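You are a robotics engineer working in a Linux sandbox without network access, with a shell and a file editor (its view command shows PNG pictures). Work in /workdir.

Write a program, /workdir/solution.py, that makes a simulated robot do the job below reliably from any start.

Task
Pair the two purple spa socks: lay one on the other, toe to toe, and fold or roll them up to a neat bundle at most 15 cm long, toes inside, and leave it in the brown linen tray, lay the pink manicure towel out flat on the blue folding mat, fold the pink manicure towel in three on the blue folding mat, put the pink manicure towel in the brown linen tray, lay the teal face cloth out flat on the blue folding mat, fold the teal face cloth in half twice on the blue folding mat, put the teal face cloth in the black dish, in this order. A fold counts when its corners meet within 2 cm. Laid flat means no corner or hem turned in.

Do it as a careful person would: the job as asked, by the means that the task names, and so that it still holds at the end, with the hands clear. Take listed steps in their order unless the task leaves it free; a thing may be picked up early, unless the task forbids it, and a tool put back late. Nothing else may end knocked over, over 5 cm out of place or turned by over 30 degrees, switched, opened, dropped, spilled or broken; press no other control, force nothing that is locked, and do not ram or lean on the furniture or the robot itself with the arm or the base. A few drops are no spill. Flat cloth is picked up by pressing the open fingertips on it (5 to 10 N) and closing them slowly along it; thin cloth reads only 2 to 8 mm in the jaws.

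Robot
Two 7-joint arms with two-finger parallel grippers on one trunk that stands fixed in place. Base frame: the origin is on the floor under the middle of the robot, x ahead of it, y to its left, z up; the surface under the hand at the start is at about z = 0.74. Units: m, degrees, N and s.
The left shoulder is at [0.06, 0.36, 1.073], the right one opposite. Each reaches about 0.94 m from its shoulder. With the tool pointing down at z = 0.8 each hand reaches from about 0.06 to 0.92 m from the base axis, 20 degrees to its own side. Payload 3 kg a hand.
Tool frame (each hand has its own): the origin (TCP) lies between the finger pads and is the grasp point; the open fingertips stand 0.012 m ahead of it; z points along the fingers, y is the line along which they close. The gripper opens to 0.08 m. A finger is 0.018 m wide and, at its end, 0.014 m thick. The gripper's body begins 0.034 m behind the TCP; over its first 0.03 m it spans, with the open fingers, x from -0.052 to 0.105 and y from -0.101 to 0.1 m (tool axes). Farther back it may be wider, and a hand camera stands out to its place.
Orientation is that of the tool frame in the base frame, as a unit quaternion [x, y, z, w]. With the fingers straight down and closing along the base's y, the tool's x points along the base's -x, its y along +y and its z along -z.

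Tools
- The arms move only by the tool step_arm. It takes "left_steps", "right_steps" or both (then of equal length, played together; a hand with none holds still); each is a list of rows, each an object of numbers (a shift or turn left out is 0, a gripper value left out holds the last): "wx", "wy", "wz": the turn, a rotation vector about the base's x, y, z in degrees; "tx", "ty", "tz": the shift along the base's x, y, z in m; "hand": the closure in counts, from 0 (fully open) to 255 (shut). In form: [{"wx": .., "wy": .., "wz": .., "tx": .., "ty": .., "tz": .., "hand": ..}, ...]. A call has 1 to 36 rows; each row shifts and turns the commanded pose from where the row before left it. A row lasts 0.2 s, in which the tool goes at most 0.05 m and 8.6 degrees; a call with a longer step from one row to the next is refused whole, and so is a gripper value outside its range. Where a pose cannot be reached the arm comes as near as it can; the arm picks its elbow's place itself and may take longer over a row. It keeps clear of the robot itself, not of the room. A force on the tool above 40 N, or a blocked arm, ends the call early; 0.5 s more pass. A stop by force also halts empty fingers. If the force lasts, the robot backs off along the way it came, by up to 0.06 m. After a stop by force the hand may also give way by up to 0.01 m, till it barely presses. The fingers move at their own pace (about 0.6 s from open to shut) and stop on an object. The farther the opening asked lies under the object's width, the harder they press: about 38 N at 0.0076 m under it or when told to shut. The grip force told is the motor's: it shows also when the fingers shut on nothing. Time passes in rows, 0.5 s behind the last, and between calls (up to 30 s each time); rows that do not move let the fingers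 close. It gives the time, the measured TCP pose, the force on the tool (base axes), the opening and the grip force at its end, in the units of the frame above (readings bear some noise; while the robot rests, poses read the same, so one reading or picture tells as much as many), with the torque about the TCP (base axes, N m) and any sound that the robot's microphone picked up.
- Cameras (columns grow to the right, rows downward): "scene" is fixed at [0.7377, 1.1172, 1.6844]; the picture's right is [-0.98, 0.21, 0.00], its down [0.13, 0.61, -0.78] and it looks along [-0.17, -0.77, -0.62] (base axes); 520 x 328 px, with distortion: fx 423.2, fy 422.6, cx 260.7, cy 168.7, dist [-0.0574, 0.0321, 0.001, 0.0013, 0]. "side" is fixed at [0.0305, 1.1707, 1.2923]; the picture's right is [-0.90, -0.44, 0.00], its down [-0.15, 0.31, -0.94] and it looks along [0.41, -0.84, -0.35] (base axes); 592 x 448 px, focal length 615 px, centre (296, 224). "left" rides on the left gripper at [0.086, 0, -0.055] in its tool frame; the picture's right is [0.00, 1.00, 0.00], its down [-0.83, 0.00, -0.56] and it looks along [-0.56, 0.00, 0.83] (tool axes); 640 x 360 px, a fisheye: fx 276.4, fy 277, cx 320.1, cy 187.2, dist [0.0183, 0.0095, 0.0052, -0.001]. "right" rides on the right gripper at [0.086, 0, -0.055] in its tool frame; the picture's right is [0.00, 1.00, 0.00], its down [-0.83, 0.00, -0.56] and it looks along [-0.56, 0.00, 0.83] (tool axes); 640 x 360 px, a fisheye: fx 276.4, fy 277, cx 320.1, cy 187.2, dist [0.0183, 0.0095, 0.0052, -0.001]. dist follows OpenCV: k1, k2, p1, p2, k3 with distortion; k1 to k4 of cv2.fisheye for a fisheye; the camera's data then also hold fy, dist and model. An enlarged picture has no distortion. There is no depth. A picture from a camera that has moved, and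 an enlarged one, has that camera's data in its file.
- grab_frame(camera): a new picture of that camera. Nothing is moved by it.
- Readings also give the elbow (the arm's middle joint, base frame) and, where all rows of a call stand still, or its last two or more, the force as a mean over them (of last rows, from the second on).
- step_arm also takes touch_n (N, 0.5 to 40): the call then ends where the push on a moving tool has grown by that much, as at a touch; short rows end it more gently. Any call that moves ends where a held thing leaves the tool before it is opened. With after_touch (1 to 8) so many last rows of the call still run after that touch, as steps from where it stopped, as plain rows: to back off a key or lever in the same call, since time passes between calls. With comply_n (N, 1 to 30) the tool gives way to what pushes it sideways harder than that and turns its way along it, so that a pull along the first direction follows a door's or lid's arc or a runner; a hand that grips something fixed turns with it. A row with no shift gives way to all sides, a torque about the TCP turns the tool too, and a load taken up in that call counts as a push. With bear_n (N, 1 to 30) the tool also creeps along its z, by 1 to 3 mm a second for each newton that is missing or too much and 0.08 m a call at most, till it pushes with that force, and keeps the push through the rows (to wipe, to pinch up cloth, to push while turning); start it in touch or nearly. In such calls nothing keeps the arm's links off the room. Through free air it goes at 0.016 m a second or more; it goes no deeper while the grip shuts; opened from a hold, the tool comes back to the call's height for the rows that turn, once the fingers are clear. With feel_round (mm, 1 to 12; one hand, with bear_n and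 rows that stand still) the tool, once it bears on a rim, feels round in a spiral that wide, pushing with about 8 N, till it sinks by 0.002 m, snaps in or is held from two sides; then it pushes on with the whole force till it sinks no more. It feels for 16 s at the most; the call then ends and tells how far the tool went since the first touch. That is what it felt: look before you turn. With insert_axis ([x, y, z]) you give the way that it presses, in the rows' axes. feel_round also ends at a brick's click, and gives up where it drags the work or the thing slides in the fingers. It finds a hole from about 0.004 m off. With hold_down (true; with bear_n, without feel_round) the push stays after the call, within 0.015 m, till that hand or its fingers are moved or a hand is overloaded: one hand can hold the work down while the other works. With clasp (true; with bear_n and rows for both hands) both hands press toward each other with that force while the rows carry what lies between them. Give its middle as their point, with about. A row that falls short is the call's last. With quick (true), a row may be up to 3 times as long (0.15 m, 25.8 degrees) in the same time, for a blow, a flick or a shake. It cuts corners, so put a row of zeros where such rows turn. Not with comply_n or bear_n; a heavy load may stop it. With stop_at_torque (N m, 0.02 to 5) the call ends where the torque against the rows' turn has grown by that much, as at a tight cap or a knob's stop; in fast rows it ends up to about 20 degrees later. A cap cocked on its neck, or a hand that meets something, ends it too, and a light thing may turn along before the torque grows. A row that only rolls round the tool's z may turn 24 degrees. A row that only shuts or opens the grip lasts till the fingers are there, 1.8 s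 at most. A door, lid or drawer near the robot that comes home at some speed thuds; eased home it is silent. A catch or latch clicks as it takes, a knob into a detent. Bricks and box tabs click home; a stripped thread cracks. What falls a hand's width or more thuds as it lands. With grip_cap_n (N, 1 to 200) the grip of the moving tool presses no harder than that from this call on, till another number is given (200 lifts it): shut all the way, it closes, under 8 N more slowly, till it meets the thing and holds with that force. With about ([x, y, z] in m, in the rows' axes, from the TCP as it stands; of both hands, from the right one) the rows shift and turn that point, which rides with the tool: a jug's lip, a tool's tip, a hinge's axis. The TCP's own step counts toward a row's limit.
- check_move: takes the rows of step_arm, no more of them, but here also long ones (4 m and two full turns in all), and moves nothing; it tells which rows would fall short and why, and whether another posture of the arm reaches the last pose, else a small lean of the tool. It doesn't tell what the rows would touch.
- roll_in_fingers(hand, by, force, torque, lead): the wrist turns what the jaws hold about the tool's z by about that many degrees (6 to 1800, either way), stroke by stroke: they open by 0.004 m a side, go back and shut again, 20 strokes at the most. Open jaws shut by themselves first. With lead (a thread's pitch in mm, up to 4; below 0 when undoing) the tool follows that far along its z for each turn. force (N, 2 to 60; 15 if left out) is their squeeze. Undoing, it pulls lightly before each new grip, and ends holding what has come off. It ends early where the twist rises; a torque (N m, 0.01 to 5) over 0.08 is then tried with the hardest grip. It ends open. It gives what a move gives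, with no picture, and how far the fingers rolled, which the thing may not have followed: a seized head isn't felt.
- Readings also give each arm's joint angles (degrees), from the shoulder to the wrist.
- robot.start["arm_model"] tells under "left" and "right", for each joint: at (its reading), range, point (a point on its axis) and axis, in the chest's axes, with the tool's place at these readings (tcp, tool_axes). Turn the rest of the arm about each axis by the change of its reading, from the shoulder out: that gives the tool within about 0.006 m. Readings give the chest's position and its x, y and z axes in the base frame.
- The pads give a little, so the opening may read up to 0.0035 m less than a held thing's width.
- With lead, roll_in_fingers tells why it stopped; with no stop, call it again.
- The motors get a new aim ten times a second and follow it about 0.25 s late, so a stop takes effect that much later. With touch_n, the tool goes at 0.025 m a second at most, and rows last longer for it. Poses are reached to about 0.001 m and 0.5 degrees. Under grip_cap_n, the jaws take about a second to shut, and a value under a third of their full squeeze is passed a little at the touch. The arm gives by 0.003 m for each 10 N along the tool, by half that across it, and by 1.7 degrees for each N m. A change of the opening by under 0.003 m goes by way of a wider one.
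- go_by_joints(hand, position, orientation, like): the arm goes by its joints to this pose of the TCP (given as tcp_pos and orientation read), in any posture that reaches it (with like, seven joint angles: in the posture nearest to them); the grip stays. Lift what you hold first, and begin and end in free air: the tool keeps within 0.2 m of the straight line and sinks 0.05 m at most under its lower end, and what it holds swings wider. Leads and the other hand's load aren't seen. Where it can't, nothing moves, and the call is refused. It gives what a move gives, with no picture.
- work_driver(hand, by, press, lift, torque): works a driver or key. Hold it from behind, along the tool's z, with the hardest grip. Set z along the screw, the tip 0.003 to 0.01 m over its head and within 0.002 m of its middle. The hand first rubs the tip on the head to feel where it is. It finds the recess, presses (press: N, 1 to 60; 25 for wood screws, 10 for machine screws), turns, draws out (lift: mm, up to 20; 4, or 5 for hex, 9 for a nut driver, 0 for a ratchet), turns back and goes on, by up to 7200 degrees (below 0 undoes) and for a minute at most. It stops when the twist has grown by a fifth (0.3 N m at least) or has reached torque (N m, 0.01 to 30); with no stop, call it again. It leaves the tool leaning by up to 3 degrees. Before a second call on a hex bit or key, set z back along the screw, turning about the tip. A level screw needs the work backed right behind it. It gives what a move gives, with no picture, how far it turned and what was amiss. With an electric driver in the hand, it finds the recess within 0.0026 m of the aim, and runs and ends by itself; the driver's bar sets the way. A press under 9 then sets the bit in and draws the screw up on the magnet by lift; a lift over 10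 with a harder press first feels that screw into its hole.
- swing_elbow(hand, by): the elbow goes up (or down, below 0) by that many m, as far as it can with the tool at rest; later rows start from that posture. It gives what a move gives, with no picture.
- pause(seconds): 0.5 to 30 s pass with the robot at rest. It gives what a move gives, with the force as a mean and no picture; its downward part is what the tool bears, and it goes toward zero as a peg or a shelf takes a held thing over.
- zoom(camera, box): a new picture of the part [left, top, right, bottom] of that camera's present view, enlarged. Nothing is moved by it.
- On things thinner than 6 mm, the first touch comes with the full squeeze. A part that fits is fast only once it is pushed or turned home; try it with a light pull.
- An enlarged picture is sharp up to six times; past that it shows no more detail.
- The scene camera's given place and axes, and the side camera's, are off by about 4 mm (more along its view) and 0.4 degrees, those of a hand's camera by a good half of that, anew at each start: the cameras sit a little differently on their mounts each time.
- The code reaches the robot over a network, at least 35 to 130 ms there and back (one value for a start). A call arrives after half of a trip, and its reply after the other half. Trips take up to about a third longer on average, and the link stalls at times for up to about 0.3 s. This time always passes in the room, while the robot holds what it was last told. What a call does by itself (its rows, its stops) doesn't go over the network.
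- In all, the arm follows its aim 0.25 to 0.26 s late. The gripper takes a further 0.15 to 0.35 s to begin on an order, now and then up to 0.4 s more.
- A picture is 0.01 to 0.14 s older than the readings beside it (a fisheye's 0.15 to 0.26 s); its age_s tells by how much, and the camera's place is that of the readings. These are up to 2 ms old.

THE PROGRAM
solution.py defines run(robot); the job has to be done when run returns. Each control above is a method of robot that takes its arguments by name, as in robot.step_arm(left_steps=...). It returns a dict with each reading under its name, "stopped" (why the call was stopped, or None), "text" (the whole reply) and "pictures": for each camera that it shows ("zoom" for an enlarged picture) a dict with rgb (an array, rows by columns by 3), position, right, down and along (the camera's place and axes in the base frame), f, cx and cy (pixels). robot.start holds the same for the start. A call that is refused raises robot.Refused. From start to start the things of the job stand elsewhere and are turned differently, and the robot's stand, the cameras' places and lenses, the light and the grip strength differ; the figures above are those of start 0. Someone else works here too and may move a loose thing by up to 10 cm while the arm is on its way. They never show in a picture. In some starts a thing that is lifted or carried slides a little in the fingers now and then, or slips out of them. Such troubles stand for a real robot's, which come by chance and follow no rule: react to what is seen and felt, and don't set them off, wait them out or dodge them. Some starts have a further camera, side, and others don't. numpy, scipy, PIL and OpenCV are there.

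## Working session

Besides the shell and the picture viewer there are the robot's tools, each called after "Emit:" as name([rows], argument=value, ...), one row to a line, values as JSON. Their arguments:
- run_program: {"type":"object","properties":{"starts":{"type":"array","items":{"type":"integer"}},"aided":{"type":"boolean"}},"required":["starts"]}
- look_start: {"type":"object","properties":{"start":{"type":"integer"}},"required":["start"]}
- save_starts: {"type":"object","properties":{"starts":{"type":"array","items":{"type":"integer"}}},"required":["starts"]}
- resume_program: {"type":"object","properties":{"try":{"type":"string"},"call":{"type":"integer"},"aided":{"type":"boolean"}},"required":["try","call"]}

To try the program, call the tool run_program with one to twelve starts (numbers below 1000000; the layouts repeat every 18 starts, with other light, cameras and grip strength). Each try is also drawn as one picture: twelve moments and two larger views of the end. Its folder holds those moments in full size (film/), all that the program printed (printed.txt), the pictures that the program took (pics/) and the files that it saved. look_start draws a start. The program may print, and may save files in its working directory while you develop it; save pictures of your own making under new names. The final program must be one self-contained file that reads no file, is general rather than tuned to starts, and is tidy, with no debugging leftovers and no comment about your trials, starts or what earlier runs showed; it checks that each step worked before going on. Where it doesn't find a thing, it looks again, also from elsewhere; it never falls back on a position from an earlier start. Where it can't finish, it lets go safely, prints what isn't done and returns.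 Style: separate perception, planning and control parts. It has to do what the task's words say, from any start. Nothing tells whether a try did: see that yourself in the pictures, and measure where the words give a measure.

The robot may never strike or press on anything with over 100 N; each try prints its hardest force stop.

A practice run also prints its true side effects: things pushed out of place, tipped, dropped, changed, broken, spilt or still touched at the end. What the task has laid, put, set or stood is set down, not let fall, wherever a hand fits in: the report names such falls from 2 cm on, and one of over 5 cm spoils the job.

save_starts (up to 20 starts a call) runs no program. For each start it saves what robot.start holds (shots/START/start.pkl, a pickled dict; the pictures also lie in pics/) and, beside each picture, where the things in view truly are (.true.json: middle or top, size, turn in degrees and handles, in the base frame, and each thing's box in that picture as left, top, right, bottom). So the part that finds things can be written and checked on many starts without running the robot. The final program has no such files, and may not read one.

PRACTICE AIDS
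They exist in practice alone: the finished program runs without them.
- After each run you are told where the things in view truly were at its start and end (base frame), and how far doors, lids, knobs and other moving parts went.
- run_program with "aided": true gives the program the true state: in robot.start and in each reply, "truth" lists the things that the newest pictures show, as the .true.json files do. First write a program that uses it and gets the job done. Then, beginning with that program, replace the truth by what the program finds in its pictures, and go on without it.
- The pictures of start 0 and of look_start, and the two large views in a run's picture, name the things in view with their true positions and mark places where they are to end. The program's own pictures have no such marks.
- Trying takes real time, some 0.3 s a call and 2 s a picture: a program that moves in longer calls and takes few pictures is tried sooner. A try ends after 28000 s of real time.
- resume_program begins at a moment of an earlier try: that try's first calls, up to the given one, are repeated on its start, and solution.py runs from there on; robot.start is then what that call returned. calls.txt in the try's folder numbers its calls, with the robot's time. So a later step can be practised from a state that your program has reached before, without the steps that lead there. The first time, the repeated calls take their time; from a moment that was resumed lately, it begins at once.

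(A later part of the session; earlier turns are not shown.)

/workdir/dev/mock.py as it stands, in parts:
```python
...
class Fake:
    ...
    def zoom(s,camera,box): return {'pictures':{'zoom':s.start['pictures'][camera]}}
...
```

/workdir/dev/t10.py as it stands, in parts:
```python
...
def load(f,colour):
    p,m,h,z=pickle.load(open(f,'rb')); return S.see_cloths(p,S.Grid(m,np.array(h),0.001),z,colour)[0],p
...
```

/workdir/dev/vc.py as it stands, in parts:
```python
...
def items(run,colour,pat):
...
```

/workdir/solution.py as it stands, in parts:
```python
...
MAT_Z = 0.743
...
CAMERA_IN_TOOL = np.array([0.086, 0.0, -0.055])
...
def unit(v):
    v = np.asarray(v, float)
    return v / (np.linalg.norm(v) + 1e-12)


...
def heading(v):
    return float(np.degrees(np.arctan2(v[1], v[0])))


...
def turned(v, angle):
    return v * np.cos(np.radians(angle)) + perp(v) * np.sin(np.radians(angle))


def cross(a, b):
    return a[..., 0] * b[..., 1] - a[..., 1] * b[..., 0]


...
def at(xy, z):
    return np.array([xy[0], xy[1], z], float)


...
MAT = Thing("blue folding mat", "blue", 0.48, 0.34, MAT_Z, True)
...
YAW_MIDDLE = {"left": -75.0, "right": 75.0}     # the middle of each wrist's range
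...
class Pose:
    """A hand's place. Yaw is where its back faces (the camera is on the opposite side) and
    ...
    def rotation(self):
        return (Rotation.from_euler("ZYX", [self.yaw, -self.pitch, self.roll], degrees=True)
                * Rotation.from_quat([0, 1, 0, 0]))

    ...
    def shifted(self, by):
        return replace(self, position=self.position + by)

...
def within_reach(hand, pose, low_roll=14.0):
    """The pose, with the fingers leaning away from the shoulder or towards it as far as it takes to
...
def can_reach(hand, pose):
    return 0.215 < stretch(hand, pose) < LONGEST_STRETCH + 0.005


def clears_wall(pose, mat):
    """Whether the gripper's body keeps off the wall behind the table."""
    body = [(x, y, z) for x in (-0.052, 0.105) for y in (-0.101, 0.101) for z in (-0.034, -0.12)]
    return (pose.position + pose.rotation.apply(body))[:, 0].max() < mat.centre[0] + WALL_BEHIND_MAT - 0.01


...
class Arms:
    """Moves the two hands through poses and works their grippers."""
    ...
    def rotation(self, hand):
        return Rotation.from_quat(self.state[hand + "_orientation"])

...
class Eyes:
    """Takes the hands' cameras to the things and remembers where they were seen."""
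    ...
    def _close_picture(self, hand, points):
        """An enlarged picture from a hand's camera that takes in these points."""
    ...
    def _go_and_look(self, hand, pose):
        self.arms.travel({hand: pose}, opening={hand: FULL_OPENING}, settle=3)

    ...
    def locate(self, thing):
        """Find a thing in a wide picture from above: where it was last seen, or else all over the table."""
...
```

```bash
cd /workdir; cp solution.py /workdir/final_solution.bak; md5sum final_solution.bak; tail -14 runs/026_start108/calls.txt
cat final_solution.bak > /tmp/judge/probe.py; cat >> /tmp/judge/probe.py <<'E'


def run(robot):
    arms = Arms(robot)
    eyes = Eyes(robot, arms)
    corner, hand = np.array([0.779, -0.292]), "right"
    around = np.array([at(corner + np.array([a, b]), 0.759) for a in (-0.035, 0.035) for b in (-0.035, 0.035)])
    eyes._close_picture(hand, around)
    eyes.locate(MAT)
    for angle, off in ((0, 0.17), (0, 0.21), (-35, 0.16), (-65, 0.14), (-90, 0.11), (-90, 0.15)):
        facing = turned(unit(np.array([-0.873, 0.488])), angle)
        upright = Pose(np.zeros(3), float(np.clip(heading(-facing), YAW_MIDDLE[hand] - 150, YAW_MIDDLE[hand] + 150)))
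        camera = at(corner + facing * off, MAT_Z + 0.136)
        pose = within_reach(hand, upright.shifted(camera - upright.rotation.apply(CAMERA_IN_TOOL)))
        print(angle, off, facing, pose, can_reach(hand, pose), clears_wall(pose, eyes.mat))
        if can_reach(hand, pose) and clears_wall(pose, eyes.mat):
            try:
                eyes._go_and_look(hand, pose)
                eyes._close_picture(hand, around)
            except Exception as trouble:
                print("skipped", trouble)
E
cd /tmp/judge && python3 -c "
from probe import *
corner=np.array([0.779,-0.292]);hand='right'
for angle, off in ((0, 0.17), (0, 0.21), (-35, 0.16), (-65, 0.14), (-90, 0.11), (-90, 0.15)):
    facing = turned(unit(np.array([-0.873, 0.488])), angle)
    upright = Pose(np.zeros(3), float(np.clip(heading(-facing), YAW_MIDDLE[hand] - 150, YAW_MIDDLE[hand] + 150)))
    camera = at(corner + facing * off, MAT_Z + 0.136)
    pose = within_reach(hand, upright.shifted(camera - upright.rotation.apply(CAMERA_IN_TOOL)))
    print(angle,facing.round(2),pose,can_reach(hand,pose))
"
```

```text
c3cba5f279211f7718516b3f902218c1  final_solution.bak
720 1191.5 s step_arm
721 1191.5 s zoom
722 1193.8 s step_arm
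723 1193.9 s zoom
724 1196.7 s step_arm
725 1196.7 s grab_frame
726 1199.7 s step_arm
727 1199.8 s zoom
728 1201.6 s step_arm
729 1201.6 s zoom
730 1203.9 s step_arm
731 1203.9 s grab_frame
732 1204.0 s check_move
733 1205.6 s step_arm
0 [-0.87  0.49] Pose(position=array([ 0.70567801, -0.25101359,  0.824     ]), yaw=-29.204840333069455, pitch=np.float64(0.0), roll=0.0) True
0 [-0.87  0.49] Pose(position=array([ 0.67076277, -0.23149626,  0.824     ]), yaw=-29.204840333069455, pitch=np.float64(0.0), roll=0.0) True
-35 [-0.44  0.9 ] Pose(position=array([ 0.74679853, -0.22537369,  0.824     ]), yaw=-64.20484033306946, pitch=np.float64(0.0), roll=0.0) True
-65 [0.07 1.  ] Pose(position=array([ 0.81152358, -0.23544646,  0.824     ]), yaw=-75.0, pitch=np.float64(0.0), roll=0.0) True
-90 [0.49 0.87] Pose(position=array([ 0.85493111, -0.27905273,  0.824     ]), yaw=-75.0, pitch=np.float64(0.9578039775098617), roll=5.92305761753727) True
-90 [0.49 0.87] Pose(position=array([ 0.87444845, -0.24413749,  0.824     ]), yaw=-75.0, pitch=np.float64(1.6226646003569691), roll=13.402125189489478) True
```

```bash
cd /workdir; cp /tmp/judge/probe.py solution.py; setsid nohup sh -c 'sleep 240; cp /workdir/final_solution.bak /workdir/solution.py' >/dev/null 2>&1 &
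```

```text
(no output)
```

Emit:
resume_program(try="026_start108", call=723)

```text
start 108: the program ran to its end; ended at 1211 s after 16 calls; force stops 1, the hardest at 40 N; side effects: none; picture: runs/027_start108/film.png
truly, at the start (base frame, m): brown linen tray top [0.469, -0.494, 0.744], turned 6.0 degrees; purple spa sock middle [0.521, 0.444, 0.743]; purple spa sock middle [0.52, 0.319, 0.743]; pink manicure towel middle [0.761, 0.143, 0.763]; blue folding mat top [0.48, -0.03, 0.743], turned -90.0 degrees; teal face cloth middle [0.805, -0.108, 0.759]; black dish top [0.798, -0.37, 0.744], turned 60.0 degrees; brown linen tray middle [0.469, -0.494, 0.755], turned 6.0 degrees; black dish middle [0.798, -0.37, 0.752], turned 60.0 degrees
truly, at the end (base frame, m): brown linen tray top [0.469, -0.494, 0.744], turned 6.0 degrees; purple spa sock middle [0.396, -0.486, 0.763]; purple spa sock middle [0.397, -0.485, 0.762]; pink manicure towel middle [0.535, -0.481, 0.755]; blue folding mat top [0.48, -0.03, 0.743], turned -90.0 degrees; teal face cloth middle [0.802, -0.374, 0.76]; black dish top [0.798, -0.37, 0.744], turned 60.0 degrees; black dish middle [0.798, -0.37, 0.752], turned 60.0 degrees
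0 0.17 [-0.87288086  0.4879334 ] Pose(position=array([ 0.70567801, -0.25101359,  0.824     ]), yaw=-29.204840333069455, pitch=np.float64(0.0), roll=0.0) True True
0 0.21 [-0.87288086  0.4879334 ] Pose(position=array([ 0.67076277, -0.23149626,  0.824     ]), yaw=-29.204840333069455, pitch=np.float64(0.0), roll=0.0) True True
-35 0.16 [-0.43515504  0.90035554] Pose(position=array([ 0.74679853, -0.22537369,  0.824     ]), yaw=-64.20484033306946, pitch=np.float64(0.0), roll=0.0) True True
-65 0.14 [0.07332245 0.99730829] Pose(position=array([ 0.81152358, -0.23544646,  0.824     ]), yaw=-75.0, pitch=np.float64(0.0), roll=0.0) True True
-90 0.11 [0.4879334  0.87288086] Pose(position=array([ 0.85493111, -0.27905273,  0.824     ]), yaw=-75.0, pitch=np.float64(0.9578039775098617), roll=5.92305761753727) True True
-90 0.15 [0.4879334  0.87288086] Pose(position=array([ 0.87444845, -0.24413749,  0.824     ]), yaw=-75.0, pitch=np.float64(1.6226646003569691), roll=13.402125189489478) True True
```

```bash
cd /workdir; cp final_solution.bak solution.py; md5sum solution.py runs/026_start108/solution.py; python3 - <<'E'
import glob,os,numpy as np
from PIL import Image, ImageDraw
fs=sorted(glob.glob('runs/027_start108/pics/*zoom.png'),key=lambda f:int(os.path.basename(f).split('_')[0]))[-6:]
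M=Image.new('RGB',(1920,1280))
for i,f in enumerate(fs):
    a=np.asarray(Image.open(f).convert('RGB'))/255.
    im=Image.fromarray((a**0.65*255).astype('uint8'))
    ImageDraw.Draw(im).text((4,4),os.path.basename(f),fill=(255,255,0))
    M.paste(im,((i%3)*640,(i//3)*640)); print(f,im.size)
M.save('/tmp/judge/p108.png')
E
```

```text
c3cba5f279211f7718516b3f902218c1  solution.py
c3cba5f279211f7718516b3f902218c1  runs/026_start108/solution.py
runs/027_start108/pics/789_zoom.png (640, 640)
runs/027_start108/pics/791_zoom.png (640, 640)
runs/027_start108/pics/793_zoom.png (640, 640)
runs/027_start108/pics/795_zoom.png (640, 640)
runs/027_start108/pics/797_zoom.png (640, 640)
runs/027_start108/pics/799_zoom.png (640, 640)
```

View /tmp/judge/p108.png

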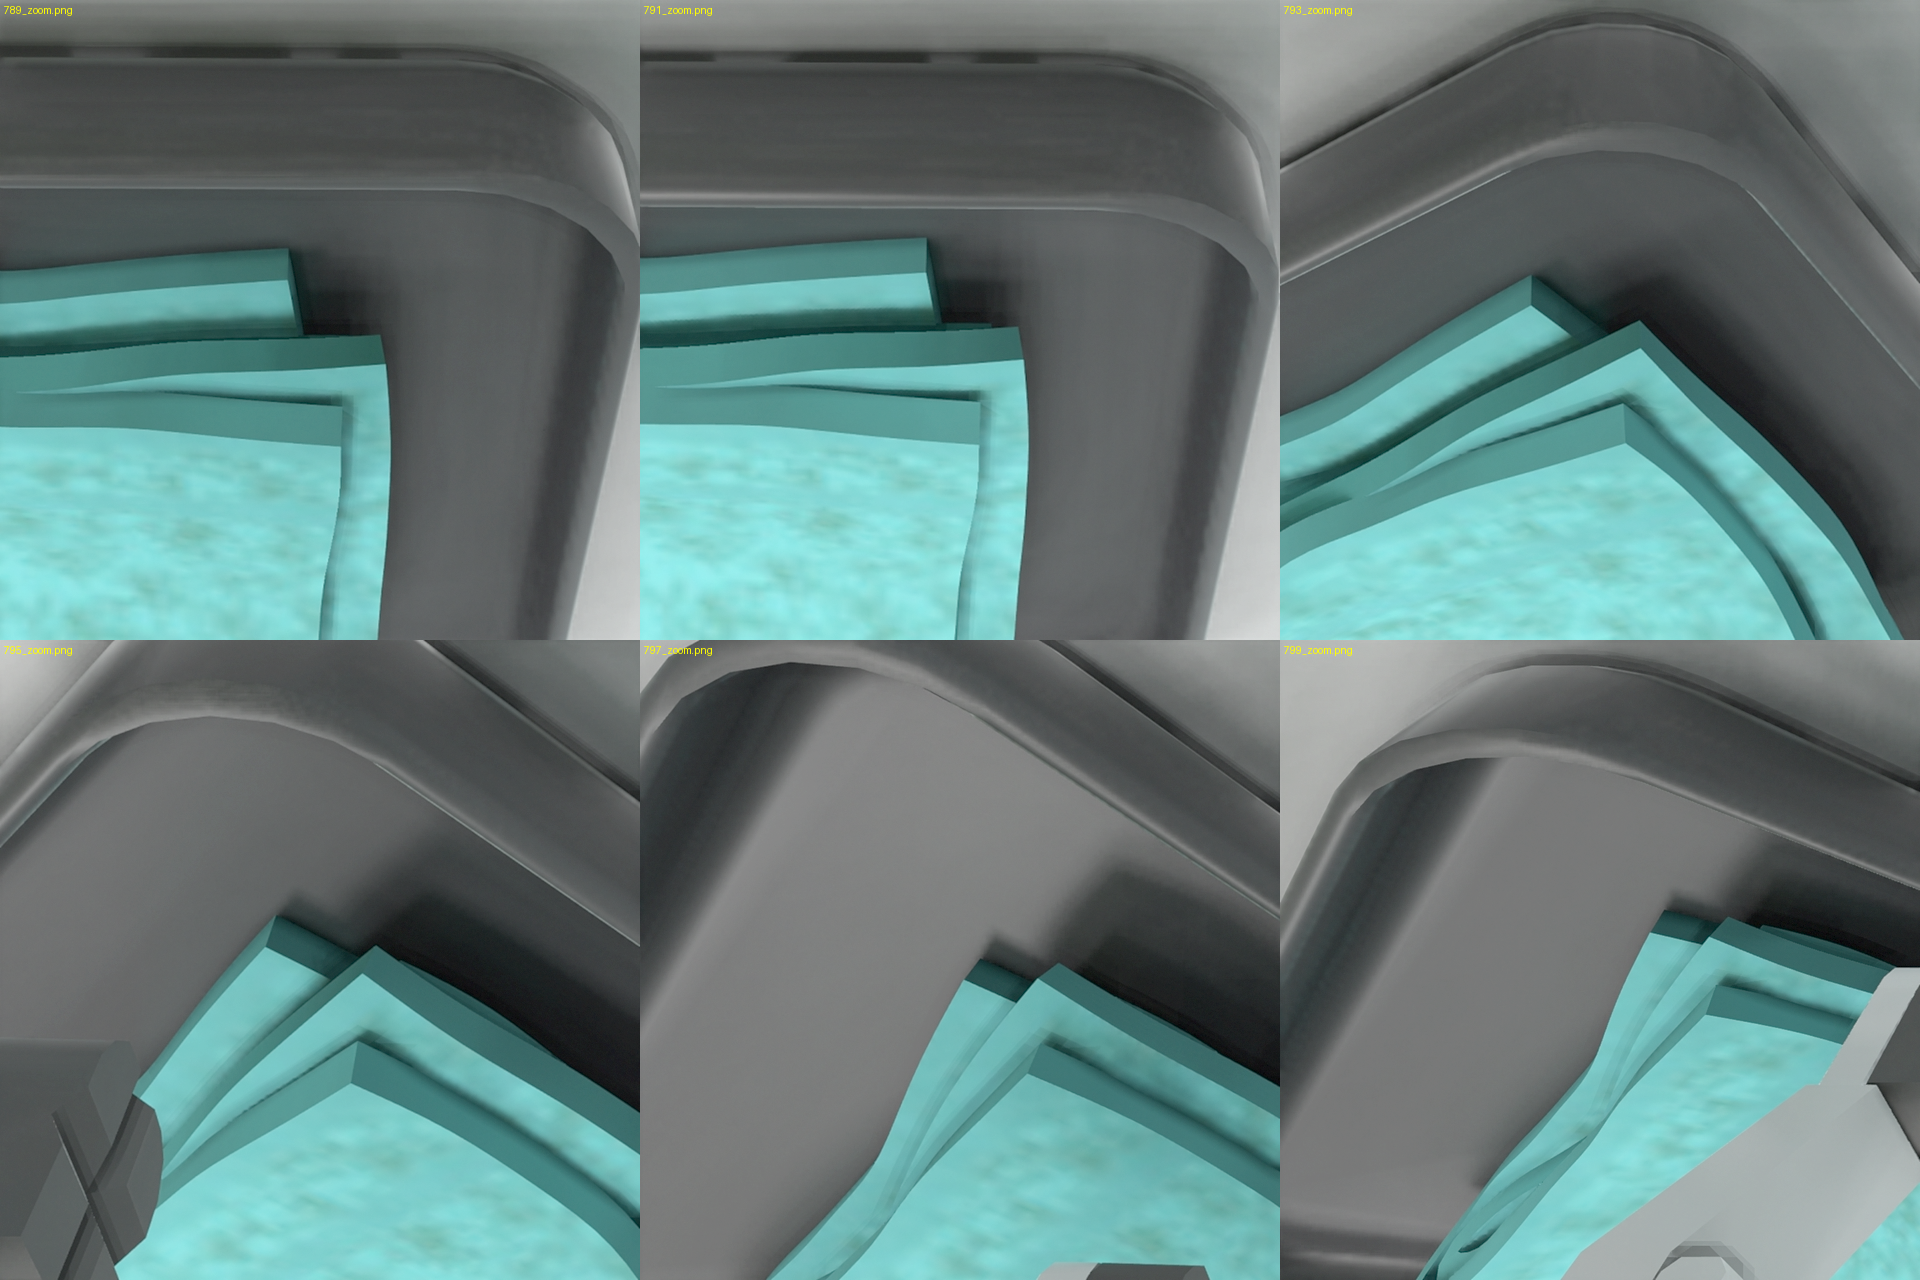

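```bash
cd /workdir; python3 - <<'E'
import json,numpy as np,itertools
def ray(n,u,v):
    c=json.load(open(f'runs/027_start108/pics/{n}_zoom.json'))
    d=np.array(c['along'])+np.array(c['right'])*(u-c['cx'])/c['f']+np.array(c['down'])*(v-c['cy'])/c['f']
    return np.array(c['position']),d/np.linalg.norm(d)
def tri(rs):
    A=sum(np.eye(3)-np.outer(d,d) for p,d in rs);b=sum((np.eye(3)-np.outer(d,d))@p for p,d in rs)
    x=np.linalg.solve(A,b);return x,[float(round(1000*np.linalg.norm(np.cross(x-p,d)),1)) for p,d in rs]
P={'1':((926,238),(276,915),(1664,910)),'2':((991,323),(402,960),(1763,925)),'3':((1018,327),(376,945),(1728,917)),'4':((980,402),(358,1041),(1721,985))}
X={}
for k,(a,b,c) in P.items():
    X[k],r=tri([ray('791',a[0]-640,a[1]),ray('795',b[0],b[1]-640),ray('799',c[0]-1280,c[1]-640)]);print(k,X[k].round(4),r)
for a,b in itertools.combinations('1234',2): print(a,b,'xy',np.linalg.norm((X[a]-X[b])[:2]).round(4),'3d',np.linalg.norm(X[a]-X[b]).round(4))
E
rm final_solution.bak; md5sum solution.py
```

```text
1 [ 0.7721 -0.2967  0.7449] [0.4, 0.4, 0.4]
2 [ 0.7902 -0.2948  0.7504] [0.4, 0.5, 0.4]
3 [ 0.7867 -0.288   0.7548] [0.4, 0.4, 0.3]
4 [ 0.7875 -0.2955  0.7643] [0.4, 0.2, 0.2]
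1 2 xy 0.0182 3d 0.019
1 3 xy 0.0169 3d 0.0196
1 4 xy 0.0154 3d 0.0248
2 3 xy 0.0077 3d 0.0088
2 4 xy 0.0028 3d 0.0142
3 4 xy 0.0075 3d 0.0121
c3cba5f279211f7718516b3f902218c1  solution.py
```

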